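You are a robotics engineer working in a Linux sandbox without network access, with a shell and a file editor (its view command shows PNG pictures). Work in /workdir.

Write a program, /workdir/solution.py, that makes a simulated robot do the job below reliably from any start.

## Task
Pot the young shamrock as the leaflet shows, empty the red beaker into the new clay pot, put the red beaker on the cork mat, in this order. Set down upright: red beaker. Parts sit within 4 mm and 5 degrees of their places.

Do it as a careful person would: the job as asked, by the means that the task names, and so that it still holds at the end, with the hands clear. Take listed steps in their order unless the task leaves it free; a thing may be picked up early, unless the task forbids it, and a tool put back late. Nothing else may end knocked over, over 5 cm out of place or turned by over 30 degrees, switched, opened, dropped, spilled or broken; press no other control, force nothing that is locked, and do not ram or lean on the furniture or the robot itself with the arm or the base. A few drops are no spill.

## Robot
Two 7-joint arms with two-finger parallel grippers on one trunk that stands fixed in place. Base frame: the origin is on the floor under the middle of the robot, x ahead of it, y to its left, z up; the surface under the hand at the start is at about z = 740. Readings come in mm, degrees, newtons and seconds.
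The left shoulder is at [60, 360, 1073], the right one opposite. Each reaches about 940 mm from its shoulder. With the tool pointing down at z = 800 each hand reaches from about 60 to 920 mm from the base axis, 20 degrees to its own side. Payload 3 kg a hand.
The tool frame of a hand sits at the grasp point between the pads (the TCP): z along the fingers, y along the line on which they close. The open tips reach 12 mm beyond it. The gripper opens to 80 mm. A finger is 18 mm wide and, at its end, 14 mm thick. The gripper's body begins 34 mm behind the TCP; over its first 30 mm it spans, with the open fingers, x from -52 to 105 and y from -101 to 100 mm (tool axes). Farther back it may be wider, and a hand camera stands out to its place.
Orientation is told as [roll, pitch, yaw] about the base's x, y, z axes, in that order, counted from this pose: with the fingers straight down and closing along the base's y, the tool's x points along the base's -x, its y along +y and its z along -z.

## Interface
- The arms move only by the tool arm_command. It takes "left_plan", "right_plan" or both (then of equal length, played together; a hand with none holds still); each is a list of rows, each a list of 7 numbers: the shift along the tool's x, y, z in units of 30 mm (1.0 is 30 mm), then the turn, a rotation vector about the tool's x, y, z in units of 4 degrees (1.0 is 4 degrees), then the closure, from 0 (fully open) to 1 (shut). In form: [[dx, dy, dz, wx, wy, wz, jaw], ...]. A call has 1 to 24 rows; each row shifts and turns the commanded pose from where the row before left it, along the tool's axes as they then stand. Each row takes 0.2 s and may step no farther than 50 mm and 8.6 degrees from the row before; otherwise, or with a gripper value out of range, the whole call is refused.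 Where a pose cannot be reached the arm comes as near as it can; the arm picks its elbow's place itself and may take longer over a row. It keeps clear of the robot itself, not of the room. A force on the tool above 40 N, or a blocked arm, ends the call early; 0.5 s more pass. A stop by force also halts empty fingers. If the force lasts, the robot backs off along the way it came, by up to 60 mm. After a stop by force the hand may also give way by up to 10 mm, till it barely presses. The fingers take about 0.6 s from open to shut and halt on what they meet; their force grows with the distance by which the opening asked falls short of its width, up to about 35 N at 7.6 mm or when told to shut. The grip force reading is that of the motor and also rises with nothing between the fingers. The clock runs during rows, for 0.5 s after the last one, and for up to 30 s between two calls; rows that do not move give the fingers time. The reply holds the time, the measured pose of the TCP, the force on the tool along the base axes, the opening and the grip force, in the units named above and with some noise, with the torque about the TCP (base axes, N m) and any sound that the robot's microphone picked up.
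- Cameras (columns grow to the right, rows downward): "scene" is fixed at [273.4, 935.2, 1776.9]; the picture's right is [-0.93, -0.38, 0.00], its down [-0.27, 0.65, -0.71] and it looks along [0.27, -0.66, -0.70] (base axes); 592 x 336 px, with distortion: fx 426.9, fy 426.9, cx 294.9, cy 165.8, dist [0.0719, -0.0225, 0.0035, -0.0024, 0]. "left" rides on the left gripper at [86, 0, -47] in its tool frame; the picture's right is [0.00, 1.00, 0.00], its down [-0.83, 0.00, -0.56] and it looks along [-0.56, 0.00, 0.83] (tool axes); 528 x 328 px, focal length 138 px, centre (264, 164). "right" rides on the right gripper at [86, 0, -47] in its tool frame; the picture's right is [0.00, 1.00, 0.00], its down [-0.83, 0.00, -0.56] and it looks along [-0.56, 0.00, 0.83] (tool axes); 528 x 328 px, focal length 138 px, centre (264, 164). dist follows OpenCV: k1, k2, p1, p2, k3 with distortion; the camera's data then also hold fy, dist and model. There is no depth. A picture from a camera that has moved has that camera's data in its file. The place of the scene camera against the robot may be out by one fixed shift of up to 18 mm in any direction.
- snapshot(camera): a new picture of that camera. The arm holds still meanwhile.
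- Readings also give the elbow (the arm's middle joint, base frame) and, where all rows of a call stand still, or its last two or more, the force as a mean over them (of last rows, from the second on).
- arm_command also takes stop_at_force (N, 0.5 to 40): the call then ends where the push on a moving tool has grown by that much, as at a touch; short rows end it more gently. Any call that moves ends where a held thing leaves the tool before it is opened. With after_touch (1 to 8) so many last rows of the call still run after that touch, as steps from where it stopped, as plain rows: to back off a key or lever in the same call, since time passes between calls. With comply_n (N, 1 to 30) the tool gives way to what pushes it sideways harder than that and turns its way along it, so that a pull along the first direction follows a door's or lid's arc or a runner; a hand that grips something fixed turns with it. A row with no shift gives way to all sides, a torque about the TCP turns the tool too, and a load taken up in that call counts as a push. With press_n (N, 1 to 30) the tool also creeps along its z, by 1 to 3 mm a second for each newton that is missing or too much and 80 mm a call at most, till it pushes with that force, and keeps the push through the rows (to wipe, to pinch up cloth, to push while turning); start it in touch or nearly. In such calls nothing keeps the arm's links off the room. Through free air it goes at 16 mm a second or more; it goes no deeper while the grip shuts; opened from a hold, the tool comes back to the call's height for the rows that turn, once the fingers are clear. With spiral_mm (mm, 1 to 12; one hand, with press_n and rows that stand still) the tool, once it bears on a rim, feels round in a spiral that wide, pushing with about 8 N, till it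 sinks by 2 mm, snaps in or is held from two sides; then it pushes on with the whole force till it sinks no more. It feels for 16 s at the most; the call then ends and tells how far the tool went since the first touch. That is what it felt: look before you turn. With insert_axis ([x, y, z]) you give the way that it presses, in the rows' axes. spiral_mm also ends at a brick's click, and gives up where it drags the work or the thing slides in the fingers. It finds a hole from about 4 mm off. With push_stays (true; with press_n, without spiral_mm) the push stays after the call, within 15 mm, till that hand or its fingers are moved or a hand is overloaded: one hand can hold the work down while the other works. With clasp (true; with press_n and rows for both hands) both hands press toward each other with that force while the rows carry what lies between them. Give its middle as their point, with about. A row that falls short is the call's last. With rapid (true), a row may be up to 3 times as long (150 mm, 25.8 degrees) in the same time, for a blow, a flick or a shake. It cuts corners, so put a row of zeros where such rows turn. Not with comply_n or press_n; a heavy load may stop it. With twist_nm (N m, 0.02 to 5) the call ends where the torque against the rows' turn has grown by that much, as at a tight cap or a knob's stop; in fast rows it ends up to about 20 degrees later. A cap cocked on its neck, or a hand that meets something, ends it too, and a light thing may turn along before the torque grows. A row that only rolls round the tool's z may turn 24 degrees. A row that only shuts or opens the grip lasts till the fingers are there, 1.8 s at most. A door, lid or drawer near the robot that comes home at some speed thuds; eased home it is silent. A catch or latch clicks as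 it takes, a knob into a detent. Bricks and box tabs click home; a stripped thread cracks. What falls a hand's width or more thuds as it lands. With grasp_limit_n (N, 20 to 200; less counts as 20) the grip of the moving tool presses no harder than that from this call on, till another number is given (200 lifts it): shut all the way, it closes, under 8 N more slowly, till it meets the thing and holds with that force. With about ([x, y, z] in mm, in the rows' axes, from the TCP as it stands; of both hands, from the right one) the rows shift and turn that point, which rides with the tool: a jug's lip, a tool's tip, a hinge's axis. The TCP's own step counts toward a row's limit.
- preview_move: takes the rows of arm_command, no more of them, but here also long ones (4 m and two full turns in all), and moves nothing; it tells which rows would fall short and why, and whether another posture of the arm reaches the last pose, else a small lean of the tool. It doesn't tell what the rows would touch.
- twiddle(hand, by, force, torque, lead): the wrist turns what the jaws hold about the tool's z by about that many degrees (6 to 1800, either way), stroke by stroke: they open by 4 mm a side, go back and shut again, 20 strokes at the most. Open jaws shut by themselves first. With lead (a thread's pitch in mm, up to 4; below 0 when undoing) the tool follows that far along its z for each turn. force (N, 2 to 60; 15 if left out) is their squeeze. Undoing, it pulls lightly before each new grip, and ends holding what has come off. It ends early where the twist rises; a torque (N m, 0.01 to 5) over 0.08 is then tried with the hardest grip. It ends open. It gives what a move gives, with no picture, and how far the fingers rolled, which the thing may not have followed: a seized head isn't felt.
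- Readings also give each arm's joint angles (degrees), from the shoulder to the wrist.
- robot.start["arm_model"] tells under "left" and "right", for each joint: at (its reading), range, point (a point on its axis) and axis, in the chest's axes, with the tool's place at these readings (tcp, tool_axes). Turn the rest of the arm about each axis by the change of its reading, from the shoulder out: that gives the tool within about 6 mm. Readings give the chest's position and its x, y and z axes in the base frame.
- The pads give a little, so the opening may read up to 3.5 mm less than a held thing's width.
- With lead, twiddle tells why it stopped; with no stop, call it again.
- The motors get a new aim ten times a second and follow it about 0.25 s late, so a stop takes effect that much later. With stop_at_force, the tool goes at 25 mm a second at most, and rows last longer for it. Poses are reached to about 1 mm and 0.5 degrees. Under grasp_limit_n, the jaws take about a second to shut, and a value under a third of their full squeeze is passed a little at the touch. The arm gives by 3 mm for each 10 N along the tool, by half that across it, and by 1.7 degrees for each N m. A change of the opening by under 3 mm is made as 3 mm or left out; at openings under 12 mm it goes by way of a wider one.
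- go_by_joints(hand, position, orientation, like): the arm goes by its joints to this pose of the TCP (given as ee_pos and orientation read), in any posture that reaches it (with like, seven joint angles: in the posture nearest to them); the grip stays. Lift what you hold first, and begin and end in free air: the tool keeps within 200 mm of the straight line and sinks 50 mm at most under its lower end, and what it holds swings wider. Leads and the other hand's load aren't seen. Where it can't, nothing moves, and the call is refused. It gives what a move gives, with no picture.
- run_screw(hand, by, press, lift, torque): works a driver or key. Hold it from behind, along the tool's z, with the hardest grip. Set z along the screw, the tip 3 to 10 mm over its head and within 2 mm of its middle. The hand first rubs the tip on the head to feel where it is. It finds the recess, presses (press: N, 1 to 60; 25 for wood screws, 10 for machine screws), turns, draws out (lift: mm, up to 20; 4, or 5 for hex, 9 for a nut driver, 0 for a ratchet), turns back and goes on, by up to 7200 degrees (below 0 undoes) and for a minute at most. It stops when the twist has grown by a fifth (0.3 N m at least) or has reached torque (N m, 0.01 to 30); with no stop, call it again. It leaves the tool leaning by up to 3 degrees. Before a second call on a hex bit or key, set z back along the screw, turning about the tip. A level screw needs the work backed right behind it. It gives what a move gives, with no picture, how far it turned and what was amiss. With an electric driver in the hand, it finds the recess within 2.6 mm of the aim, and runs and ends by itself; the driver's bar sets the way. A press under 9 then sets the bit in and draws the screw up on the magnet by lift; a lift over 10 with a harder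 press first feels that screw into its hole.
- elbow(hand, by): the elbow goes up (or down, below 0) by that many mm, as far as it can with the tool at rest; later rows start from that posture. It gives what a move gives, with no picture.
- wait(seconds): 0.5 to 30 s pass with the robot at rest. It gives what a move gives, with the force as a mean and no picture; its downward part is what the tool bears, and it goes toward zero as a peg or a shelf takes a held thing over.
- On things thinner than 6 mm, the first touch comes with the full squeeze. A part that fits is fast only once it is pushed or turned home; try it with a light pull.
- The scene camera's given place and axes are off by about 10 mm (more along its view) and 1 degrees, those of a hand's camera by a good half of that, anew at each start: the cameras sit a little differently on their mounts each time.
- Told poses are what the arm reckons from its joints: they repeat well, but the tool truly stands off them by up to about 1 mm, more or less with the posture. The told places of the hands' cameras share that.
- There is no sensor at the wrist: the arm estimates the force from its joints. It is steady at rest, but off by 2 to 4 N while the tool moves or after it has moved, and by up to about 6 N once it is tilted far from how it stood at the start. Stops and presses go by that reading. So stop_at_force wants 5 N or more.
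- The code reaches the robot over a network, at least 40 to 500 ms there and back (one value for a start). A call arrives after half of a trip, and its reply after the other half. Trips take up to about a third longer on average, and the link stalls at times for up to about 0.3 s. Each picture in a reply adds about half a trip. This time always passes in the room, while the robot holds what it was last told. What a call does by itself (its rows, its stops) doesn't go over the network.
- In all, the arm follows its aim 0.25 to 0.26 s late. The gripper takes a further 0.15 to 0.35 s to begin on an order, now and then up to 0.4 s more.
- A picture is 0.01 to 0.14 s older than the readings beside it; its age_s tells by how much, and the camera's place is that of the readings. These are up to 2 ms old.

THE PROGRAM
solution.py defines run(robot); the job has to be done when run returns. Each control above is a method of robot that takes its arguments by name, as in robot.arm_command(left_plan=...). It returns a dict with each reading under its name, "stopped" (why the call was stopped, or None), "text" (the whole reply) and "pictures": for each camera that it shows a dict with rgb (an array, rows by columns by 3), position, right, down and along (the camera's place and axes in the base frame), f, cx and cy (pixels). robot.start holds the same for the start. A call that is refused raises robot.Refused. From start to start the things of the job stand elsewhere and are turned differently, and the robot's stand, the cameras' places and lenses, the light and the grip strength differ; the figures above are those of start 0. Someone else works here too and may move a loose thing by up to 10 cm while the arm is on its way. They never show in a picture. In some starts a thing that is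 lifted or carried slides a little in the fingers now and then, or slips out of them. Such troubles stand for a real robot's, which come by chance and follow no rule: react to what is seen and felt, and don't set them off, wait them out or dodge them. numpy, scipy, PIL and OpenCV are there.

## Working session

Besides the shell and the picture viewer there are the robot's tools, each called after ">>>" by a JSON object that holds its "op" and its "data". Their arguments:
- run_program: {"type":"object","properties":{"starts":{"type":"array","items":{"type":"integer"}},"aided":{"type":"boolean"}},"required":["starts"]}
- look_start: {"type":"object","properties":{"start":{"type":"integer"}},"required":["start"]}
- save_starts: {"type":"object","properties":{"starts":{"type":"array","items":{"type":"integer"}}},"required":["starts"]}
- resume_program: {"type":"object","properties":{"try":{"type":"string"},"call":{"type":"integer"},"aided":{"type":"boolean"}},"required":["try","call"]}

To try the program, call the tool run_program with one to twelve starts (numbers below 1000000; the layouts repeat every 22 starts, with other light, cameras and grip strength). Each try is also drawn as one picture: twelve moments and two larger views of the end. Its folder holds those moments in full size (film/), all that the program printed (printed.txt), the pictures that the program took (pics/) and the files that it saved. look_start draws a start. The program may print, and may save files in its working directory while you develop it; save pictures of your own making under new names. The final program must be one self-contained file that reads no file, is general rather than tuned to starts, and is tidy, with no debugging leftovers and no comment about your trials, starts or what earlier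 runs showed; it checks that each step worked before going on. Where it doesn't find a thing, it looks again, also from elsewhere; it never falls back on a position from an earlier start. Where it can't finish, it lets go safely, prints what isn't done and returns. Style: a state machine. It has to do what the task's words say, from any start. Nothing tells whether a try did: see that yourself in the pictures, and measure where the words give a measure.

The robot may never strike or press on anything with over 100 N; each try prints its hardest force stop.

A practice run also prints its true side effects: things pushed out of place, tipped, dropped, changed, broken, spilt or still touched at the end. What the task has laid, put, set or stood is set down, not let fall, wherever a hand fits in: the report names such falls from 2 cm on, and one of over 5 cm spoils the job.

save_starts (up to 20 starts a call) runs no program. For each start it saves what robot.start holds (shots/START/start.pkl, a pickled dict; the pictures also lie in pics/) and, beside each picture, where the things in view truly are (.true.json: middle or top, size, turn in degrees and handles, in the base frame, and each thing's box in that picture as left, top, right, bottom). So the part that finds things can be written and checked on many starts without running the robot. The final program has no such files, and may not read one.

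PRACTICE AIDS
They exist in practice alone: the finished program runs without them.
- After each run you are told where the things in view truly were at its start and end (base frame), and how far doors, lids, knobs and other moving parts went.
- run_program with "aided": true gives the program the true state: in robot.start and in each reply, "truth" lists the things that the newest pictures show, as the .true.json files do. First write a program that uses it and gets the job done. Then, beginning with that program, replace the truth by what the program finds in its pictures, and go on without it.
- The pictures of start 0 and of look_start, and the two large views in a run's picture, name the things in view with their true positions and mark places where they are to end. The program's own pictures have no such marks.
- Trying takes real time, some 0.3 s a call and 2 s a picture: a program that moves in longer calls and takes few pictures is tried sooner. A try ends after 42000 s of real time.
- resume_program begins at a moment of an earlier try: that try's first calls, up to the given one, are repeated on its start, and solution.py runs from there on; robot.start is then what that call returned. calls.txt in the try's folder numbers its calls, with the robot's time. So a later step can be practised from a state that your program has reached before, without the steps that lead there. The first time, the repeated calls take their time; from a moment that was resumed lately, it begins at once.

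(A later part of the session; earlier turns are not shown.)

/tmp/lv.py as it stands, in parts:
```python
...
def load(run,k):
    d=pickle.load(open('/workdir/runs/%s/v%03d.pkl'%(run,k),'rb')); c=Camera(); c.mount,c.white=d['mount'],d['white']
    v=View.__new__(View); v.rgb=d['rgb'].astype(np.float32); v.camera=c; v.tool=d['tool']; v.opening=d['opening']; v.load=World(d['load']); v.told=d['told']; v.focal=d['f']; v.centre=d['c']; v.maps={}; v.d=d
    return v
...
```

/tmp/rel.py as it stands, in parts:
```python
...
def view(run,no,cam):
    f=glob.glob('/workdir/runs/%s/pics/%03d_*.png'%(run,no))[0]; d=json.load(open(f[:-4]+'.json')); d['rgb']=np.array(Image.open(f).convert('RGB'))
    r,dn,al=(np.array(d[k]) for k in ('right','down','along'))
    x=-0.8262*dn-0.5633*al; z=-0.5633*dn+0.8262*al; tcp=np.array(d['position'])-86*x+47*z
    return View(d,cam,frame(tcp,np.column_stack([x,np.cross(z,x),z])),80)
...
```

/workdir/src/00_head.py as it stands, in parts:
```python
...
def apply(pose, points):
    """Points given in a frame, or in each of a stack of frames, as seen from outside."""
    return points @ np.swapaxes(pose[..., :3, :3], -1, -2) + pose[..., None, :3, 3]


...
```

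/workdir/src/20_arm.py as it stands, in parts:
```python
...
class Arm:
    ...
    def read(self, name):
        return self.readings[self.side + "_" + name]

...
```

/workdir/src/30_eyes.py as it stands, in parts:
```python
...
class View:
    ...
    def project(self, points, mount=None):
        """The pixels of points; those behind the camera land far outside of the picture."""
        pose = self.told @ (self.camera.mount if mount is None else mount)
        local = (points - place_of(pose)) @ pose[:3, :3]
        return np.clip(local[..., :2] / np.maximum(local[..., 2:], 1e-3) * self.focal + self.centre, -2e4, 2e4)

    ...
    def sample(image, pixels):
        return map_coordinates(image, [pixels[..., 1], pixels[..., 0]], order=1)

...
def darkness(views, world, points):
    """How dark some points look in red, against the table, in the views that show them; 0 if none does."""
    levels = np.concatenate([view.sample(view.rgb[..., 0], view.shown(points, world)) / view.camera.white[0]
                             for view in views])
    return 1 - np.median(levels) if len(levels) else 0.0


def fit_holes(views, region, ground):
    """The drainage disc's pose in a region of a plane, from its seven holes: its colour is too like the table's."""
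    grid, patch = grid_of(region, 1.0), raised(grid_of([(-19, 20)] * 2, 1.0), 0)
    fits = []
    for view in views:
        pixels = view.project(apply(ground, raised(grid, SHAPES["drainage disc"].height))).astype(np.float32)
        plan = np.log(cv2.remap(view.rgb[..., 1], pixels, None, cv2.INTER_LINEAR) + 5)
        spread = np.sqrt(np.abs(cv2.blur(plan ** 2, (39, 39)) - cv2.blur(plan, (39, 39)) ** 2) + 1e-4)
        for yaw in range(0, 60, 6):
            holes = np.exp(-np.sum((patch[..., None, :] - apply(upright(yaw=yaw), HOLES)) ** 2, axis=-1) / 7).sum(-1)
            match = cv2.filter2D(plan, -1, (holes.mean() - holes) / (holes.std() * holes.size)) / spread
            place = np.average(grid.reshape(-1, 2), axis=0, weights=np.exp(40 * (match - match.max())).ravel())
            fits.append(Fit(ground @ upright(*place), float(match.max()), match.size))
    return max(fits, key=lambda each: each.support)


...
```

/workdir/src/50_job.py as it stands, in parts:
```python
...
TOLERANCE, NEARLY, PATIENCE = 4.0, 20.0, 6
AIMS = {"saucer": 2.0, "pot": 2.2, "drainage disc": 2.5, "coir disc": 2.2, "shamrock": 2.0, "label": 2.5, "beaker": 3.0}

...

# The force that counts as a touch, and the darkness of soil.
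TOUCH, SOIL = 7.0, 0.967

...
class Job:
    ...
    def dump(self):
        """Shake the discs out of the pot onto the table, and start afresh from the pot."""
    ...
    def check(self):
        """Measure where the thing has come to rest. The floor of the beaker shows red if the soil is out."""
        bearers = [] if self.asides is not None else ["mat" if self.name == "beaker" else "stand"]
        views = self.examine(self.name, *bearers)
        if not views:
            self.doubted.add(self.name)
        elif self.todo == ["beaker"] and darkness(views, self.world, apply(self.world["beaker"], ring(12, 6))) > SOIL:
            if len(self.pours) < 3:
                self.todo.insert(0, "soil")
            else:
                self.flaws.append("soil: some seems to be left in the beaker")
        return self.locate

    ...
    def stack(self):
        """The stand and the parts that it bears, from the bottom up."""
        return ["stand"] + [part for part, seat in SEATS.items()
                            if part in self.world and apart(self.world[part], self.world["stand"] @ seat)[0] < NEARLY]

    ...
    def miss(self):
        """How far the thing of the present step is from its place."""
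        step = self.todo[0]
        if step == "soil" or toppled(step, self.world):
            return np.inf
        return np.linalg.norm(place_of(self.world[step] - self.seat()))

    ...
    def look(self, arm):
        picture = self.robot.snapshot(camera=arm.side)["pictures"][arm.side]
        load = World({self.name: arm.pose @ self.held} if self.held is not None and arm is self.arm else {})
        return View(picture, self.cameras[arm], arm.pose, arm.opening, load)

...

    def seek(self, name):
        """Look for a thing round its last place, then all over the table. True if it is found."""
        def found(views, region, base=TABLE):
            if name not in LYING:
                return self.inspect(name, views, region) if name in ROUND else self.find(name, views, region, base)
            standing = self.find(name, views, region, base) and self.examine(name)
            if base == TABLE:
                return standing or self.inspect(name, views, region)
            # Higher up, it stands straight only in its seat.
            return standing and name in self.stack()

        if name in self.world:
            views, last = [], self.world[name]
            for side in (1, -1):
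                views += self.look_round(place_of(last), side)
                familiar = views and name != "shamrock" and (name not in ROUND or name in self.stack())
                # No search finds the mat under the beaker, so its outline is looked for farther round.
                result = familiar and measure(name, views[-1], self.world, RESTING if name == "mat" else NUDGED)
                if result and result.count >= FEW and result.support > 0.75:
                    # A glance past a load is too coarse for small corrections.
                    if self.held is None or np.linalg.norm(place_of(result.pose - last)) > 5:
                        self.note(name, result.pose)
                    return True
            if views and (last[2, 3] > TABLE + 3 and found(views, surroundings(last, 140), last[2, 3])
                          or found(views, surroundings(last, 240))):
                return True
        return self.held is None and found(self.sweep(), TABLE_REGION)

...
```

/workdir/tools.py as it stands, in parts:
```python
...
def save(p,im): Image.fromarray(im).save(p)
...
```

View /workdir/tmp/b.png

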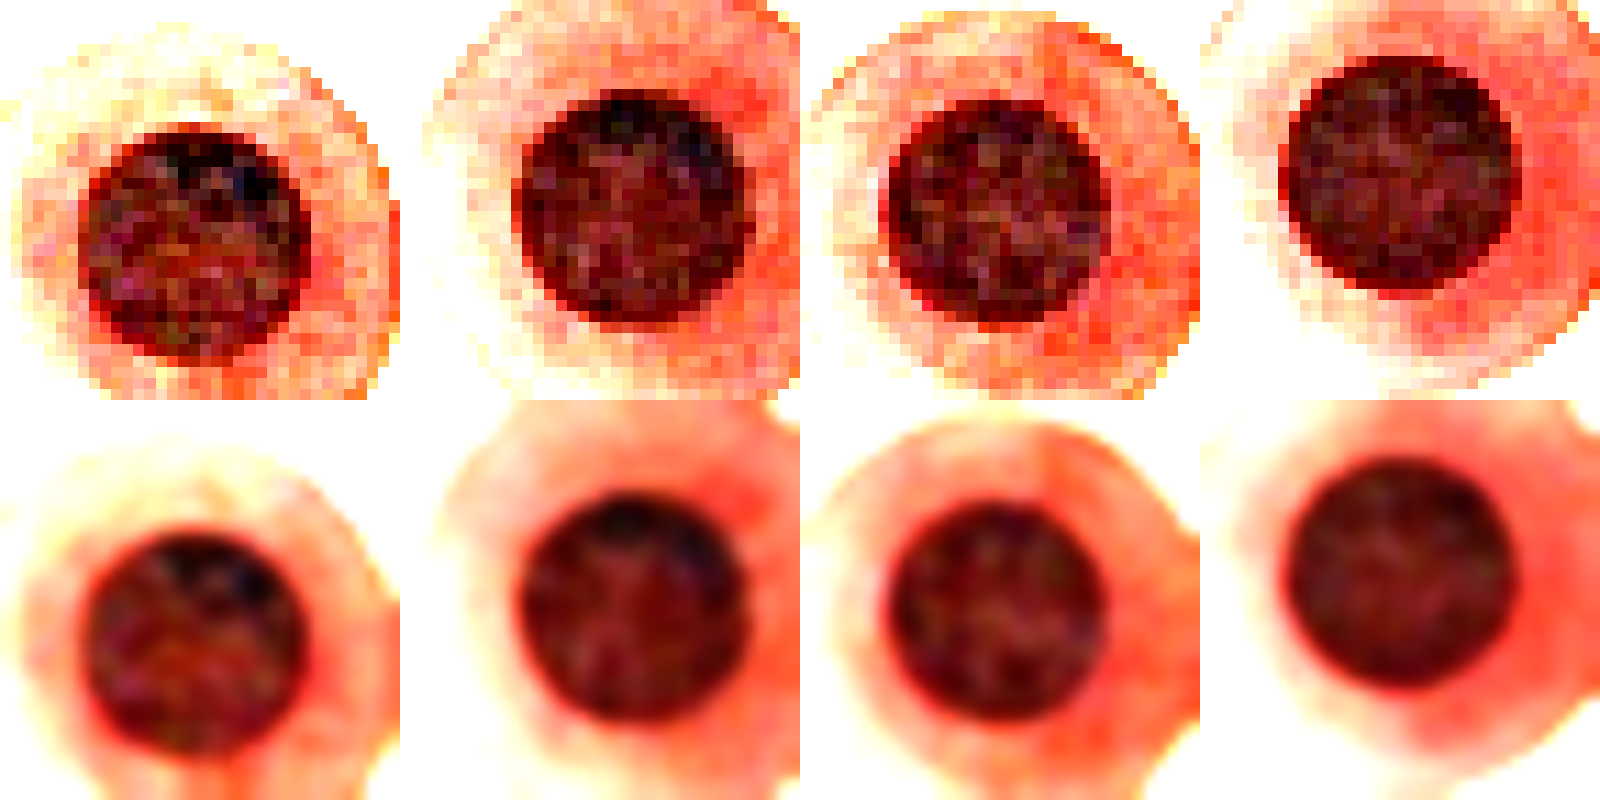

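```bash
cd /workdir && sed -n 1,135p src/30_eyes.py; grep -n "beaker" src/10_shapes.py src/40_planner.py | head -40; grep -n "def ring" -A8 src/*.py; grep -n "def grid_of" -A8 src/*.py; grep -n "def raised" -A6 src/*.py; cat build.sh
```

```text
# ------------------------------------------------------------------------------------------------------ vision

# Spans of hue, saturation and brightness, all from logarithms of the colour against that of the table top.
ANY = (-999.0, 999.0)
COLOURS = {
    "stand": ((20, 42), (0.17, 0.45), (-2.2, -0.35)),
    "wood": ((10, 55), (0.07, 0.6), ANY),
    "saucer": ((174, 200), (0.17, 9.0), ANY),
    "glaze": ((150, 215), (0.06, 9.0), ANY),
    "pot": ((21, 37), (0.38, 9.0), ANY),
    "lit clay": ((15, 42), (0.22, 9.0), (-0.45, 9.0)),
    "drainage disc": ((28, 80), (0.027, 0.13), (-1.3, 9.0)),
    "pale": (ANY, (-1.0, 0.25), (-1.3, 9.0)),
    "coir disc": ((39, 52), (0.42, 0.85), ANY),
    "shamrock": (ANY, (-1.0, 0.25), (-9.0, -0.7)),
    "black": (ANY, ANY, (-9.0, -2.2)),
    "leaves": ((108, 150), (0.2, 9.0), ANY),
    "label": ((71, 92), (0.45, 9.0), ANY),
    "block": ((38, 57), (0.18, 0.46), (-2.0, -0.38)),
    "beaker": ((0, 19), (0.36, 9.0), ANY),
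    "mat": ((50, 63), (0.29, 0.5), (-0.8, 0.3)),
    "leaflet": (ANY, (-1.0, 0.3), (-0.3, 9.0)),
}

# What tells the inside of an outline from the outside, where that is not just the thing's colour against white.
TONES = {"stand": {"wood": 1}, "saucer": {"glaze": 1}, "pot": {"pot": 1, "lit clay": 1, "leaflet": -0.5},
         "drainage disc": {"drainage disc": 0.5, "pale": 0.5},
         "shamrock": {"shamrock": 1, "black": 1, "leaves": 1, "leaflet": -0.5}}

# How each thing is searched for: the colour and height of slices through it, and the turns to try.
SEARCHES = {
    "saucer": ([("saucer", 25)], [0]),
    "pot": ([("pot", 10), ("pot", 45), ("pot", 84)], [0]),
    "beaker": ([("beaker", 10), ("beaker", 70), ("beaker", 135)], [0]),
    "stand": ([("stand", 20)], range(0, 180, 5)),
    "mat": ([("mat", 5)], range(0, 90, 5)),
    "shamrock": ([("shamrock", 8), ("leaves", 80), ("leaves", 100)], [0]),
    "label": ([("label", 22), ("label", 40)], range(-180, 0, 8)),
    "leaflet": ([("leaflet", 130), ("leaflet", 180), ("leaflet", 230)], range(-114, -65, 3)),
    "coir disc": ([("coir disc", 12)], [0]),
    "block": ([("block", 21)], range(0, 180, 8)),
}
TABLE_REGION = ((500.0, 1130.0), (-660.0, 660.0))
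LEAFLET_REGION = ((840.0, 1200.0), (-660.0, 660.0))

# How far a fit may shift and turn a pose along and about its own axes.
RESTING = (20.0, 20.0, 0.0, 0.0, 0.0, 10.0)
NUDGED = (3.0, 3.0, 0.0, 0.0, 0.0, 1.0)
TUMBLED = (20.0, 20.0, 20.0, 20.0, 20.0, 0.0)
MOUNTED = (4.0, 4.0, 8.0, 0.6, 0.6, 0.6)

# How many pixels from an outline its edges are looked for, round by round.
NEAR = (6, 4, 2, 1.5)
FAR = (14, 9, *NEAR)
WIDE = (32, 22, *FAR)

# The radius of the shamrock's leaves as seen from straight above, all the way round from its x axis.
FOLIAGE = (43.1, 43.4, 46.0, 49.2, 44.6, 36.5, 39.9, 44.7, 44.6, 46.8, 49.2, 47.0, 42.3, 37.9, 41.2, 41.6, 42.9, 44.0,
           46.4, 43.3, 39.9, 41.7, 42.3, 43.6, 46.8, 47.5, 44.5, 37.7, 38.1, 42.9, 42.4, 43.5, 45.0, 48.4, 40.5, 40.4)

# Heights above the shamrock's foot: of its lowest leaf, of its widest part, and of the camera that looks down on it.
LOWEST_LEAF, FOLIAGE_HEIGHT, FOLIAGE_EYE = 38.0, 80.0, 240.0

# The holes in the drainage disc, and the height at which the beaker's brim shows from just above it.
HOLES = np.vstack([ring(0, 0, 1), ring(16, 0, 6)])
BRIM = 140.4

# A measured pose, the share of what was looked at that bears it out, and how many points of it were in sight.
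Fit = namedtuple("Fit", "pose support count")
SURE, GONE, FEW = 0.55, 0.3, 40

# How near to a camera an edge is still of use, and the weight of a fit's first guess against the edges.
NEAREST, PRIOR = 30.0, 10.0


class Camera:
    """What has been learnt about a hand camera: its true seat on the mount, and the colour it gives the table."""

    def __init__(self):
        self.mount, self.white = np.eye(4), None


class View:
    """One picture of a hand camera."""

    def __init__(self, picture, camera, tool, opening, load=None):
        self.rgb, self.camera, self.tool, self.opening = picture["rgb"].astype(np.float32), camera, tool, opening
        self.load = load or World()
        self.told = frame(apply(tool, LENS[None])[0], np.column_stack([picture[k] for k in ("right", "down", "along")]))
        self.focal, self.centre = picture["f"], np.array([picture["cx"], picture["cy"]]) - 0.5
        self.maps = {}

    @property
    def eye(self):
        return place_of(self.told @ self.camera.mount)

    def project(self, points, mount=None):
        """The pixels of points; those behind the camera land far outside of the picture."""
        pose = self.told @ (self.camera.mount if mount is None else mount)
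        local = (points - place_of(pose)) @ pose[:3, :3]
        return np.clip(local[..., :2] / np.maximum(local[..., 2:], 1e-3) * self.focal + self.centre, -2e4, 2e4)

    def likeness(self, colour, softness=1.0):
        """How much each pixel looks like a colour, from 0 to 1."""
        if (colour, softness) not in self.maps:
            rgb = cv2.GaussianBlur(self.rgb, (0, 0), 0.6) / self.camera.white
            red, green, blue = np.moveaxis(np.log(rgb + 0.02), -1, 0)
            hue = (np.degrees(np.arctan2(green - blue, red - green)) + 90) % 360 - 90
            features = hue, np.hypot(green - blue, red - green), np.log(rgb.mean(axis=-1) + 0.02)
            result = np.ones_like(hue)
            for feature, (low, high), soft in zip(features, COLOURS[colour], (5.0, 0.008 + 0.12 * features[1], 0.2)):
                result *= np.clip(0.5 + np.minimum(feature - low, high - feature) / (soft * softness), 0.0, 1.0)
            self.maps[colour, softness] = result.astype(np.float32)
        return self.maps[colour, softness]

    def unhidden(self, margin, subject=None):
        """1 where the own gripper, grown by a margin, and its load, unless that is the subject, hide nothing."""
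        mask = np.ones(self.rgb.shape[:2], np.float32)
        solids = [apply(self.tool, corners(np.array(box) + (-margin, margin)))
                  for box in fingers(self.opening) + [((-20, 20), (-100, 100), (-40, -34))]]
        solids += [apply(pose, SHAPES[name].skin) for name, pose in self.load.without(subject).items()]
        for solid in solids:
            cv2.fillConvexPoly(mask, cv2.convexHull(np.rint(self.project(solid)).astype(np.int32)), 0.0)
        return mask

    @staticmethod
    def sample(image, pixels):
        return map_coordinates(image, [pixels[..., 1], pixels[..., 0]], order=1)

    def in_sight(self, points, world):
        """Whether no thing stands between each point and the camera."""
        lengths = np.minimum(np.arange(3.0, 300.0, 3.0), np.linalg.norm(self.eye - points, axis=1)[:, None])
        rays = points[:, None] + unit(self.eye - points)[:, None] * lengths[..., None]
        return world.distance(rays, 2.0, table=False).min(axis=1, initial=2.0) > 0.5

src/10_shapes.py:72:    "beaker": Turned([(0, 0), (25.8, 0), (26.7, 35), (27.6, 70), (28.5, 105), (29.4, 139.7), (27, 139.7), (23, 4),
src/40_planner.py:8:# The beaker may cling to one pad, so the jaws close in on it again to nudge it off.
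src/40_planner.py:60:    "beaker": Handling([Grip(backed(frame(UP * 70, leaning(0, 89.5, True)), 2), 0)],
src/40_planner.py:64:ROUND = ("saucer", "pot", *DISCS, "beaker")
src/40_planner.py:77:# The pour: at each tilt of the beaker, how far its lip is from the pot's axis and above the pot's foot, and where it
src/40_planner.py:149:        # The beaker is skewed so that the hand stays off the leaves, and rolled so that the hand need not go so far.
src/40_planner.py:265:    # A level hand gets from pointing left to pointing right only by nodding, which the deep beaker allows.
src/40_planner.py:266:    for nod, turn in product((0, 60) if name == "beaker" else (0,), turns):
src/40_planner.py:408:    done = assembled(world, stand).without("beaker").moved("label", world["label"])
src/40_planner.py:409:    disc, grip = done["drainage disc"], HANDLING["beaker"].grips[0].tool
src/40_planner.py:413:            and any(np.isfinite(assess_goals(arm, "beaker", pourings(done), grip, assembled(done, stand))[0]).any()
src/10_shapes.py:3:def ring(radius, z, count=64):
src/10_shapes.py-4-    angles = np.linspace(0, 2 * np.pi, count, endpoint=False)
src/10_shapes.py-5-    return np.column_stack([radius * np.cos(angles), radius * np.sin(angles), np.full(count, float(z))])
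src/10_shapes.py-6-
src/10_shapes.py-7-
src/10_shapes.py-8-def corners(box):
src/10_shapes.py-9-    """The corners of a box that is given by its spans along x, y and z."""
src/10_shapes.py-10-    return np.array(list(product(*box)), float)
src/10_shapes.py-11-
src/30_eyes.py:193:def grid_of(region, cell):
src/30_eyes.py-194-    return np.stack(np.meshgrid(*(np.arange(low, high, cell) for low, high in region), indexing="ij"), axis=-1)
src/30_eyes.py-195-
src/30_eyes.py-196-
src/30_eyes.py-197-def raised(grid, z):
src/30_eyes.py-198-    return np.concatenate([grid, np.full(grid.shape[:-1] + (1,), float(z))], axis=-1)
src/30_eyes.py-199-
src/30_eyes.py-200-
src/30_eyes.py-201-def learn_white(views):
src/30_eyes.py:197:def raised(grid, z):
src/30_eyes.py-198-    return np.concatenate([grid, np.full(grid.shape[:-1] + (1,), float(z))], axis=-1)
src/30_eyes.py-199-
src/30_eyes.py-200-
src/30_eyes.py-201-def learn_white(views):
src/30_eyes.py-202-    """The table top is the commonest pale colour at the table's height."""
src/30_eyes.py-203-    points = raised(grid_of(((540, 900), (-500, 500)), 8), TABLE).reshape(-1, 3)
#!/bin/bash
# build.sh [debug [extra tail]]
cd /workdir; cat src/*.py > solution.py
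[ -n "$1" ] && cat debug_tail.py >> solution.py
[ -n "$2" ] && cat "$2" >> solution.py
python3 -m py_compile solution.py && wc -l solution.py
```

```bash
cd /workdir && sed -n 135,192p src/30_eyes.py; cat > /tmp/crumb.py <<'E'
import sys,glob,json,pickle
from PIL import Image, ImageDraw
import numpy as np, cv2
from scipy.ndimage import map_coordinates
out=[]
for r in sorted(glob.glob('/workdir/runs/*_start*'),key=lambda r:int(r.split('/')[-1].split('_')[0])):
    n=int(r.split('/')[-1].split('_')[0])
    if n<120: continue
    F=sorted(glob.glob(r+'/pics/*.png'),key=lambda f:int(f.split('/')[-1].split('_')[0]))
    if len(F)<30: continue
    f=F[-2]
    if 'scene' in f: continue
    d=json.load(open(f[:-4]+'.json'))
    if not 1060<d['position'][2]<1090: continue
    a=np.array(Image.open(f).convert('RGB')).astype(np.float32)
    eye=np.array(d['position'])
    def proj(P):
        q=P-eye; z=q@d['along']
        return np.stack([d['cx']-.5+d['f']*(q@d['right'])/z,d['cy']-.5+d['f']*(q@d['down'])/z],-1)
    def S(img,P):
        p=proj(P); return map_coordinates(img,[p[...,1],p[...,0]],order=1)
    def ring(r,n=32):
        t=np.arange(n)*2*np.pi/n; return np.stack([r*np.cos(t),r*np.sin(t),0*t],-1)
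    L=np.log(a[...,0]+3)
    g=np.array([[eye[0]+x,eye[1]+y,749] for x in np.arange(-20,20,.7) for y in np.arange(-20,20,.7)])
    sc=S(L,g[:,None]+ring(26)).mean(1)-S(L,g[:,None]+ring(21)).mean(1)
    c=g[sc.argmax()]
    if sc.max()<0.4: continue
    G=np.stack(np.meshgrid(np.arange(-32,33),np.arange(-32,33),indexing='ij'),-1); G=np.concatenate([G,0*G[...,:1]],-1)+c
    out.append((r.split('/')[-1],S(a[...,0],G),np.stack([S(a[...,k],G) for k in range(3)],-1)))
print(len(out)); pickle.dump(out,open('/tmp/floors.pkl','wb'))
E
python3 /tmp/crumb.py
```

```text
    def shown(self, points, world):
        """The pixels of those points that nothing hides."""
        pixels = self.project(points)
        return pixels[(self.sample(self.unhidden(2), pixels) > 0.99) & self.in_sight(points, world)]

    def outline(self, name, pose, world):
        """Points of a thing on its outline, as far as nothing hides them, with their pixels and outward normals."""
        unhidden = cv2.erode(self.unhidden(1.5, name), np.ones((3, 3)), borderValue=0)
        parts, polygons = [(np.zeros((0, 3)), np.zeros((0, 2)))], []
        for hull in SHAPES[name].hulls:
            hull = hull[apply(inverse(self.told) @ pose, hull)[:, 2] > NEAREST / 3]
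            if len(hull) < 4:
                continue
            pixels = self.project(apply(pose, hull)).astype(np.float32)
            loop = cv2.convexHull(pixels, returnPoints=False)[:, 0]
            loop = np.append(loop, loop[0])
            shares = np.linspace(0, 1, 32, endpoint=False)[:, None, None]
            points = (hull[loop[:-1]] * (1 - shares) + hull[loop[1:]] * shares).swapaxes(0, 1).reshape(-1, 3)
            steps = np.repeat(np.diff(pixels[loop], axis=0), len(shares), axis=0)
            track = self.project(apply(pose, points)).clip(0, unhidden.shape[::-1])
            walked = np.concatenate([[0.0], np.cumsum(np.linalg.norm(np.diff(track, axis=0), axis=1) + 1e-6)])
            marks = np.arange(0.5, walked[-1], max(1.5, walked[-1] / 250))
            points = np.column_stack([np.interp(marks, walked, axis) for axis in points.T])
            parts.append((points, unit(steps[np.searchsorted(walked, marks) - 1][:, ::-1] * (1, -1))))
            polygons.append(pixels[loop])
        points, normals = (np.vstack(column) for column in zip(*parts))
        placed = apply(pose, points)
        pixels = self.project(placed)
        free = np.minimum(*(self.sample(unhidden, pixels + side * normals) for side in (3, -3))) > 0.99
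        free &= apply(inverse(self.told), placed)[:, 2] > NEAREST
        free &= (points[:, 2] < LOWEST_LEAF) | (name != "shamrock")
        for polygon in polygons if len(polygons) > 1 else []:
            free &= np.array([cv2.pointPolygonTest(polygon, tuple(p), False) < 0 for p in pixels + normals], bool)
        free[free] = self.in_sight(placed[free], world.without(name))
        return points[free], pixels[free], normals[free]

    def edges(self, colour, pixels, normals, reach):
        """How far along each normal the colour ends, and where such an edge was found."""
        steps = np.arange(-reach - 3, reach + 3.01, 0.25)
        line = pixels[:, None] + steps[:, None] * normals[:, None]
        rgb = np.stack([self.sample(self.rgb[..., c], line) for c in range(3)], axis=-1)
        rgb = 3 * rgb - 2 * self.camera.white * np.mean(rgb / self.camera.white, axis=-1, keepdims=True)
        tones = TONES.get(colour, {colour: 1, "leaflet": -0.5})
        inner = np.minimum(1.0, sum(share * self.likeness(tone, 6) for tone, share in tones.items()))
        like = np.cumsum(self.sample(inner, line), axis=1)
        contrast = np.linalg.norm(rgb[:, 15:-9] - rgb[:, 9:-15], axis=-1)
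        ending = (like[:, 9:-15] - like[:, :-24] - like[:, 24:] + like[:, 15:-9]) / 9
        peak = np.zeros(contrast.shape, bool)
        peak[:, 1:-1] = (contrast[:, 1:-1] >= contrast[:, :-2]) & (contrast[:, 1:-1] >= contrast[:, 2:])
        score = peak * (contrast > 4) * (ending > 0.05) * ending * contrast
        score *= 1 - 0.4 * (steps[12:-12] / reach) ** 2
        best = score.argmax(axis=1).clip(1, score.shape[1] - 2)
        before, top, after = (np.take_along_axis(contrast, best[:, None] + k, axis=1)[:, 0] for k in (-1, 0, 1))
        fraction = np.clip(0.5 * (before - after) / np.minimum(before - 2 * top + after, -1e-6), -1, 1)
        return steps[best + 12] + 0.25 * fraction, score.max(axis=1, initial=0.0) > 0


75
```

```bash
cd /workdir && cat > /tmp/crumb2.py <<'E'
import pickle,numpy as np,cv2
from PIL import Image, ImageDraw
from scipy.ndimage import map_coordinates, gaussian_filter
D=pickle.load(open('/tmp/floors.pkl','rb'))
def ring(r,n):
    t=np.arange(n)*2*np.pi/n; return np.stack([r*np.cos(t),r*np.sin(t)],-1)
R=[]
for name,red,rgb in D:
    patch=np.vstack([ring(0,1),ring(1.7,6),ring(3.2,10)])
    c=ring(18,32)
    P=c[:,None]+patch+32
    lv=map_coordinates(red,[P[...,0],P[...,1]],order=1).mean(1)
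    ratio=lv.min()/np.median(lv)
    R.append((ratio,name,np.median(lv),lv.min(),rgb))
R.sort(key=lambda t:t[0])
W=Image.new('RGB',(13*120,120*((len(R)+12)//13)))
for k,(ratio,name,m,lo,rgb) in enumerate(R):
    a=gaussian_filter(rgb,(1.5,1.5,0))*110/m
    c=Image.fromarray(a.clip(0,255).astype(np.uint8)).resize((120,120),Image.BICUBIC)
    d=ImageDraw.Draw(c); d.text((1,1),name.replace('_start',' '),fill=(0,0,255)); d.text((1,108),'%.2f  %.1f'%(ratio,m),fill=(0,0,255))
    W.paste(c,(k%13*120,k//13*120))
W.save('/workdir/tmp/a.png')
print([(n,round(float(r),2)) for r,n,*_ in R if int(n.split('_')[0])>=197])
E
python3 /tmp/crumb2.py
```

```text
[('203_start1110', 0.37), ('203_start1102', 0.64), ('197_start1093', 0.67), ('201_start1101', 0.67), ('202_start1101', 0.68), ('198_start1098', 0.74), ('197_start1089', 0.74), ('203_start1111', 0.74), ('203_start1106', 0.74), ('200_start1098', 0.75), ('197_start1092', 0.75), ('200_start1093', 0.76), ('203_start1108', 0.78), ('203_start1107', 0.79), ('197_start1088', 0.79), ('198_start1099', 0.8), ('198_start1096', 0.81), ('200_start1092', 0.81), ('203_start1104', 0.81), ('197_start1091', 0.82), ('197_start1090', 0.83), ('201_start1100', 0.84), ('202_start1097', 0.84), ('203_start1109', 0.84), ('203_start1103', 0.84), ('203_start1105', 0.87), ('198_start1095', 0.9), ('198_start1094', 0.92), ('198_start1097', 0.94)]
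```

View /workdir/tmp/a.png

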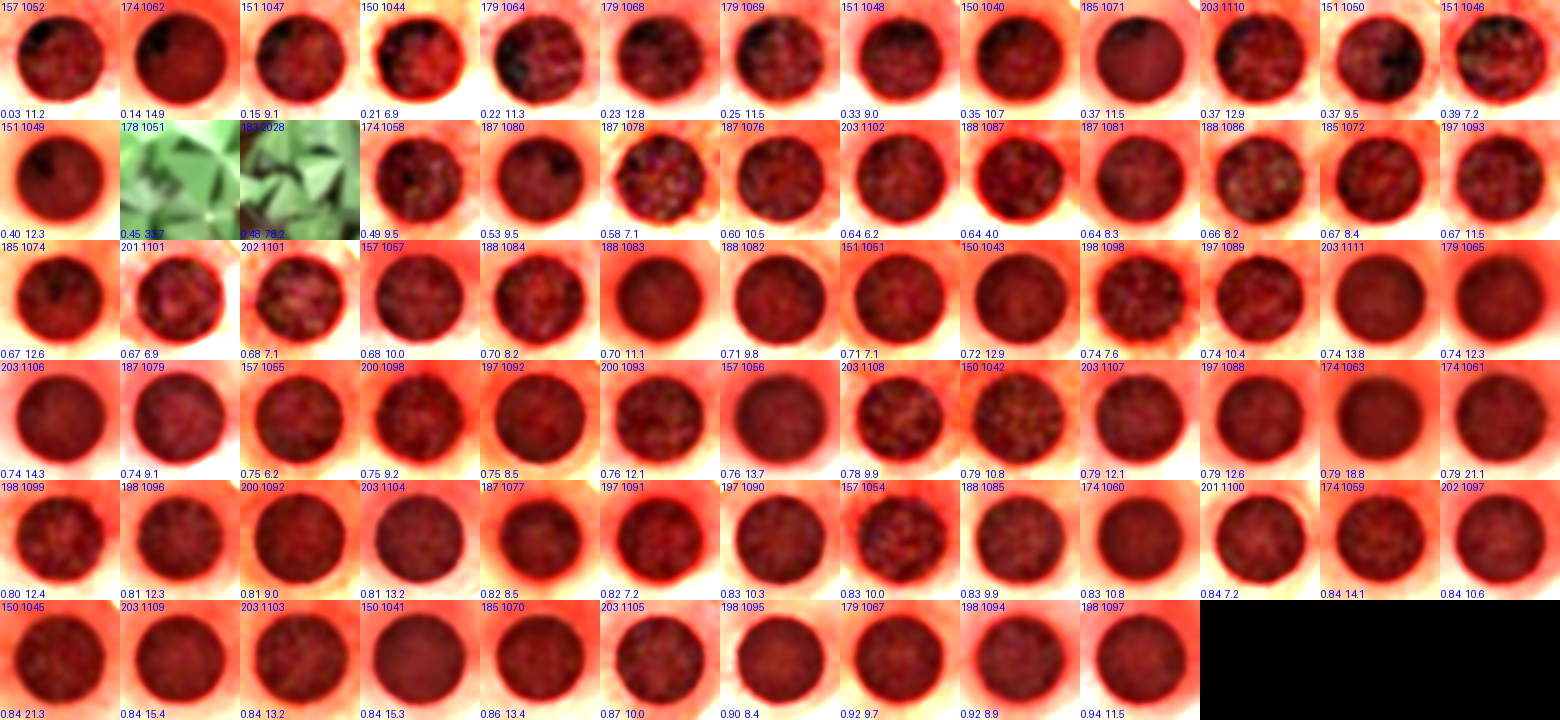

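```bash
cd /workdir && cp -r src tmp/src_202 && python3 - <<'E'
import re
p='src/30_eyes.py'; s=open(p).read()
s=s.replace('''def fit_holes(views, region, ground):''','''def blotch(views, points):
    """The red of the darkest crumb-sized patch round some points, as a share of that of a middling one."""
    patches = points[:, None] + np.vstack([ring(0, 0, 1), ring(1.7, 0, 6), ring(3.2, 0, 10)])
    levels = np.mean([view.sample(view.rgb[..., 0], view.project(patches)) for view in views], axis=(0, 2))
    return levels.min() / max(np.median(levels), 1.0)


def fit_holes(views, region, ground):''',1)
s=s.replace('''# The holes in the drainage disc, and the height at which the beaker's brim shows from just above it.
HOLES = np.vstack([ring(0, 0, 1), ring(16, 0, 6)])
''','''# The holes in the drainage disc, spots on the beaker's floor, and the height at which its brim shows from just above.
HOLES = np.vstack([ring(0, 0, 1), ring(16, 0, 6)])
FLOOR = np.vstack([ring(0, 4, 1), ring(6, 4, 8), ring(12, 4, 16), ring(18, 4, 32)])
''',1)
open(p,'w').write(s)
p='src/50_job.py'; s=open(p).read()
s=s.replace('''"label": 2.5, "beaker": 3.0}''','''"label": 2.5, "beaker": 2.4}''',1)
s=s.replace('''# The force that counts as a touch, and the darkness of soil.
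TOUCH, SOIL = 7.0, 0.967''','''# The force that counts as a touch, the darkness of soil, and the share of the beaker's red that a crumb leaves.
TOUCH, SOIL, CRUMB = 7.0, 0.967, 0.55''',1)
s=s.replace('''        """Measure where the thing has come to rest. The floor of the beaker shows red if the soil is out."""''','''        """Measure where the thing has come to rest. A beaker with soil left in it is poured once more."""''',1)
s=s.replace('''        elif self.todo == ["beaker"] and darkness(views, self.world, apply(self.world["beaker"], ring(12, 6))) > SOIL:
''','''        elif self.todo == [self.name] == ["beaker"] and not self.emptied(views):
''',1)
s=s.replace('''    def seek(self, name):''','''    def emptied(self, views):
        """Whether the beaker's floor is red all over. It is dim and grainy, so more pictures are taken of it."""
        views, pose = views + [self.look(self.arm) for _ in range(4)], self.world["beaker"]
        return darkness(views, self.world, apply(pose, ring(12, 6))) < SOIL and blotch(views, apply(pose, FLOOR)) > CRUMB

    def seek(self, name):''',1)
open(p,'w').write(s)
E
grep -n "FLOOR" src/*.py; awk 'length>120' src/*.py; cat debug_tail.py; ls *.py tmp/*.py /tmp/*tail* /tmp/bench* 2>/dev/null | head -80
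```

```text
src/10_shapes.py:21:    SCALE, SIZE, FLOOR = 2, 400, 200
src/10_shapes.py:26:        cv2.fillPoly(solid, [np.rint((section + (0, self.FLOOR)) * self.SCALE).astype(np.int32)], 1)
src/10_shapes.py:34:        cells = np.stack([points[..., 2] + self.FLOOR, np.hypot(points[..., 0], points[..., 1])]) * self.SCALE
src/30_eyes.py:66:FLOOR = np.vstack([ring(0, 4, 1), ring(6, 4, 8), ring(12, 4, 16), ring(18, 4, 32)])
src/50_job.py:472:        return darkness(views, self.world, apply(pose, ring(12, 6))) < SOIL and blotch(views, apply(pose, FLOOR)) > CRUMB
        return darkness(views, self.world, apply(pose, ring(12, 6))) < SOIL and blotch(views, apply(pose, FLOOR)) > CRUMB


import pickle as _pk, traceback as _tb, time as _time
def tilt_of(pose): return np.degrees(np.arccos(np.clip(pose[2, 2], -1.0, 1.0)))
_NAMES={'wooden pot stand':'stand','yellow name label':'label','glazed saucer':'saucer','new clay pot':'pot','drainage disc':'drainage disc','coir disc':'coir disc','young shamrock':'shamrock','red beaker':'beaker','cork mat':'mat','little label block':'block','leaflet':'leaflet'}
class _Spy:
    def __init__(s,r):
        s.r=r; s.start=r.start; s.Refused=r.Refused; s.T={}; s.U={}; s.t=0; s.job=None; s.f=open('log.txt','w'); s.n=0; s.views=0; s.take(r.start,'start',{})
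    def log(s,*a): print('%5.1f #%d'%(s.t,s.n),*a,file=s.f,flush=True)
    def take(s,rep,what,kw):
        s.t=rep.get('time_s',s.t); j=s.job
        if rep.get('stopped'): s.log('   STOP',what,str(rep['stopped'])[:90])
        txt=rep.get('text','')
        for line in txt.split('\n'):
            if any(w in line.lower() for w in ('sound','heard','short','spiral','felt')): s.log('   TEXT',line[:5],line[line.find('can:')+4:][:110] if 'can:' in line else line[:160],np.round(rep.get(j.arm.side+'_joint angles',0)) if j and j.arm else '')
        s.raw=rep.get('truth') or getattr(s,'raw',[])
        for t in rep.get('truth') or []:
            k=_NAMES.get(t['name'])
            if 'tuft' in t['name']: s.U[t['name'][:3]]=t
            if not k or 'centre' not in t: continue
            o=s.T.get(k); s.T[k]=t
            if o and j and not (j.name==k and j.arm and j.arm.closure==1):
                d=np.subtract(t['centre'],o['centre'])
                if np.linalg.norm(d[:2])>2.5: s.log('   MOVED',k,o['centre'],d,'yaw',t['yaw']-o['yaw'],'tilt',t['tilt'],what,'tcp',np.round(place_of(j.arm.pose)-o['centre']) if j.arm else '', '->',np.round(np.subtract(rep.get(j.arm.side+'_ee_pos',(0,0,0)),o['centre'])) if j.arm else '')
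    def __getattr__(s,n):
        f=getattr(s.r,n)
        def g(**k):
            s.n+=1
            try: rep=f(**k)
            except s.Refused as e: s.log('   REFUSED',n,str(e)[:150]); raise
            s.take(rep,n,k); return rep
        return g
    def err(s,k,P):
        t=s.T.get(k)
        if not t or P is None: return '?'
        h={'shamrock':23,'leaflet':0}.get(k,SHAPES[k].height/2); d=apply(P,UP[None]*h)[0]-t['centre']
        per={'stand':360,'mat':90,'label':360,'shamrock':360}.get(k)
        return 'e(%.1f,%.1f,%.1f'%tuple(d)+(' y%.0f'%((yaw_of(P)-t['yaw']+per/2)%per-per/2) if per else '')+(' t%.0f/%d'%(tilt_of(P),t['tilt']) if t['tilt'] or tilt_of(P)>.5 else '')+')'
    def miss(s,k):
        if k not in s.T or 'stand' not in s.T: return ''
        b=s.T['mat' if k=='beaker' else 'stand']; t=s.T[k]; P=upright(*b['centre'][:2],740,b['yaw'])@SEATS.get(k,np.eye(4))
        return 'TRUEMISS (%.1f,%.1f) z%d tilt%d'%(*((t['centre']-place_of(P))@P[:3,:3])[:2],t['foot_top_z'][0],t['tilt'])
def run(robot):
    S=_Spy(robot); job=S.job=Job(S); G=globals(); last={}
    def wrapf(n):
        f=G[n]
        def g(*a,**k):
            r=f(*a,**k); last[n]=r; return r
        G[n]=g
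    for n in ('fit','fit_foliage','search','measure','fit_holes','fit_brim','fit_fallen','fit_toppled','fit_label'): wrapf(n)
    def F(k,w='measure'):
        r=last.get('fit',{}).get(k) if w=='fit' else last.get(w); return 's%.2f/%d %s'%(r.support,r.count,S.err(k,r.pose)) if r else ''
    def wrap(n,after):
        f=getattr(job,n)
        def g(*a,**k):
            t0=_time.process_time(); r=f(*a,**k); m=after(r,*a)
            if m is not None: S.log(n,m,'(%.0fs cpu)'%(_time.process_time()-t0) if n=='choose' else '')
            return r
        g.__name__=n; setattr(job,n,g)
    def looked(v,arm):
        S.views+=1
        if SAVE: _pk.dump(dict(rgb=v.rgb.astype(np.uint8),told=v.told,f=v.focal,c=v.centre,tool=v.tool,opening=v.opening,joints=arm.joints,load=dict(v.load),mount=v.camera.mount,white=v.camera.white,side=arm.side,world=dict(job.world),truth=dict(S.T),raw=S.raw),open('v%03d.pkl'%S.views,'wb'))
    wrap('look',looked)
    nm=lambda r:getattr(r,'__name__',r)
    wrap('survey',lambda r:' '.join(k[:4]+S.err(k,p) for k,p in job.world.items() if k!='leaflet')+' mounts %s'%[np.round(place_of(c.mount),1).tolist() for c in job.cameras.values()])
    wrap('choose',lambda r:'== %s: PRESS'%job.todo[0] if nm(r)=='press' else '== NO TRANSFER' if not job.transfer else r and '== %s: %s %s grip%d cost%.0f %s'%(job.todo[0],job.name,job.arm.side,[np.allclose(g.tool,job.transfer.grip) for g in handling_of(job.name,job.world).grips].index(True)+100*toppled(job.name,job.world),job.transfer.cost,'' if job.asides is None else 'ASIDE %s'%np.round(place_of(job.asides[0,0]))))
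    wrap('dump',lambda r:'DUMPED -> %s %s'%(nm(r),[(S.T[k]['centre'],S.T[k]['tilt']) for k in DISCS]+[np.round(place_of(job.delivery.goal[0]))]))
    wrap('inspect',lambda r,k,*a:'v%d INSPECT %s %s %s'%(S.views,k,bool(r),F(k,{'shamrock':'fit_toppled','label':'fit_label'}.get(k,'fit_fallen'))))
    for n in ('approach','carry','divert','pour','recover'): wrap(n,lambda r:'-> '+nm(r) if nm(r) in('recover','divert','choose') else None)
    def slid():
        t=S.T.get(job.name); n=inverse(job.transfer.grip); h={'shamrock':23}.get(job.name,SHAPES[job.name].height/2)
        return np.round(apply(inverse(job.arm.pose),np.array([t['centre']]))[0]-apply(n,UP[None]*h)[0],1) if t else ''
    wrap('grasp',lambda r:'open %.1f -> %s intool %s'%(job.arm.opening,nm(r),slid()))
    wrap('set_down',lambda r:'-> %s goal z%.0f %s'%(nm(r),job.delivery.goal[0,2,3],S.miss(job.name)))
    jd=job.judge
    def judge():
        k=job.todo[0]
        if k!='soil' and job.miss()<20:
            B=job.world['stand']; S.log('SEEN',k,'%.1f'%job.miss(),'seen (%.1f,%.1f)'%tuple((place_of(job.world[k]-B@SEATS[k])@B[:3,:3])[:2]) if k in SEATS else '',S.miss(k),'yaw %.0f'%yaw_of(B))
        return jd()
    job.judge=judge
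    wrap('confirm',lambda r,k,v:'v%d %s %s %s'%(S.views,k,r,F(k))) 
    wrap('weigh_up',lambda r,v:'v%d %s o%.1f prior%s %s'%(S.views,r,v.opening,S.err(job.name,v.load[job.name]),F(job.name,'fit_brim' if job.name=='beaker' else 'measure')))
    wrap('examine',lambda r,k,*a:'v%d %s %s '%(S.views,k,bool(r))+('%.2f %s'%(last['fit_foliage'].support,S.err(k,last['fit_foliage'].pose)) if k=='shamrock' and 'fit_foliage' in last else F(k)))
    wrap('find',lambda r,k,*a:None if r and job.ground is None else 'v%d %s %s %.2f %s'%(S.views,k,r,last.get('search',(0,0))[1],F(k,'fit_holes' if k[0]=='d' else 'fit')))
    wrap('seek',lambda r,k:'v%d %s %s %s'%(S.views,k,bool(r),S.err(k,job.world.get(k))))
    wrap('watch',lambda r,v:'v%d doubted %s'%(S.views,job.doubted) if job.doubted else None)
    ffs=job.feel_for_slot
    def feel(tool):
        n=S.n; r=ffs(tool); S.log('DABS',(S.n-n+1)//3,None if r is None else np.round(place_of(r-tool)@job.delivery.goal[0,:3,:3],1)[:2],'tilt',S.T['label']['tilt']); return r
    job.feel_for_slot=feel
    wrap('travel',lambda r,*a:None if r else 'FAILED')
    pour=job.pour
    def poured():
        G_=pourings(job.world); k_=np.abs(G_-job.delivery.goal)[:,:,:2].sum(axis=(1,2,3)).argmin(); R=apply(job.delivery.goal[-1],ring(29,140)); az=bearing(R[R[:,2].argmin()]-place_of(job.world['pot'])); S.log('POUR',POURS[k_],'az %.0f plant-rel %.0f'%(az,(az-S.T['shamrock']['yaw'])%360),S.err('pot',job.world['pot']),S.err('beaker',job.arm.pose@job.held),S.miss('shamrock')); r=pour(); S.log('POURED',S.miss('shamrock'),S.miss('coir disc'),S.miss('pot')); return r
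    job.pour=poured
    nud=job.nudge
    def nudged():
        k=job.todo[0]; a=S.miss(k); g=job.delivery.goal; w=job.miss(); r=nud(); S.log('NUDGE',k,a,'>',S.miss(k),'way %.1f az %.0f'%(w+1,bearing(place_of(g[1]-g[0]))-S.T['stand']['yaw']),nm(r),S.miss('pot')); return r
    job.nudge=nudged
    rel=job.release
    def release():
        k=job.name
        if not job.holding() or not job.delivery: return rel()
        cen=lambda:np.array(S.T[k]['centre'],float)
        g=place_of(job.delivery.goal[0])+UP*{'shamrock':23}.get(k,SHAPES[k].height/2); a=cen(); t=S.T[k]['tilt']; o=job.arm.opening; P=job.arm.pose; rel(); b=cen()
        y=unit((job.delivery.goal[0] if k in DISCS else P)[:3,1]*(1,1,0))*(-1 if k in DISCS else 1); ax=np.column_stack([np.cross(UP,y),y,UP])
        S.log('REL',k[:4],'g%d'%[np.allclose(x.tool,job.transfer.grip) for x in HANDLING[k].grips+RIGHTING.grips+RAISING.grips].index(True),'o%.1f t%d'%(o,t),*np.round((a-g)@ax,1),'>',*np.round((b-g)@ax,1))
    job.release=release
    HOOK(job,S)
    try: job.run()
    except Exception: S.log(_tb.format_exc()); print(_tb.format_exc()[-300:])
    if not job.todo and AFTER:
        pot=place_of(job.world['pot'])
        for d in ((0,0,290),(-110,-90,250),(-110,90,250)): job.look_from(pot+d,pot+UP*40)
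        job.park(job.arm)
    S.log('END todo',job.todo,job.flaws,' '.join(k[:4]+' '+S.miss(k)[9:] for k in list(SEATS)+['beaker']))
SAVE=AFTER=True
def HOOK(job,S): pass
/tmp/survey_tail.py
/tmp/tail.py
bundle.py
carve.py
carve2.py
debug_tail.py
ed.py
ev.py
kin.py
lg.py
lib0.py
measure.py
mkresume.py
search.py
show.py
showlog.py
showlog2.py
solution.py
tmp/clean_145.py
tmp/clean_150.py
tmp/clean_157.py
tmp/clean_173.py
tmp/clean_179.py
tmp/clean_185.py
tmp/clean_187.py
tmp/clean_197.py
tmp/clean_202.py
tmp/last_bench.py
tmp/pl.py
tmp/pl1.py
tmp/solution_150.py
tmp/t1024.py
tmp/v3.py
tools.py
```

```bash
cd /workdir && python3 - <<'E'
p='src/30_eyes.py'; s=open(p).read()
s=s.replace("FLOOR = np.vstack([ring(0, 4, 1)","SPOTS = np.vstack([ring(0, 4, 1)",1)
open(p,'w').write(s)
p='src/50_job.py'; s=open(p).read()
s=s.replace('''        views, pose = views + [self.look(self.arm) for _ in range(4)], self.world["beaker"]
        return darkness(views, self.world, apply(pose, ring(12, 6))) < SOIL and blotch(views, apply(pose, FLOOR)) > CRUMB
''','''        views, pose = views + [self.look(self.arm) for _ in range(4)], self.world["beaker"]
        covered = darkness(views, self.world, apply(pose, ring(12, 6))) > SOIL
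        return not covered and blotch(views, apply(pose, SPOTS)) > CRUMB
''',1)
open(p,'w').write(s)
E
cat > /tmp/crumb_tail.py <<'E'
SAVE=AFTER=False
def HOOK(job,S):
    G=globals(); b=G['blotch']
    def bl(views,pts):
        r=b(views,pts); print('BLOTCH %.2f'%r,[round(b([v],pts),2) for v in views],'dark %.3f'%darkness(views,job.world,apply(job.world['beaker'],ring(12,6))),'pours',len(job.pours),'call',S.n,S.miss('beaker'),S.miss('shamrock')); return r
    G['blotch']=bl
    for arm in job.arms:
        def mk(f):
            return lambda *a: f(*a) if len(job.pours)>=2 else None
        arm.jerk=mk(arm.jerk)
E
./build.sh debug /tmp/crumb_tail.py
```

```text
2122 solution.py
```

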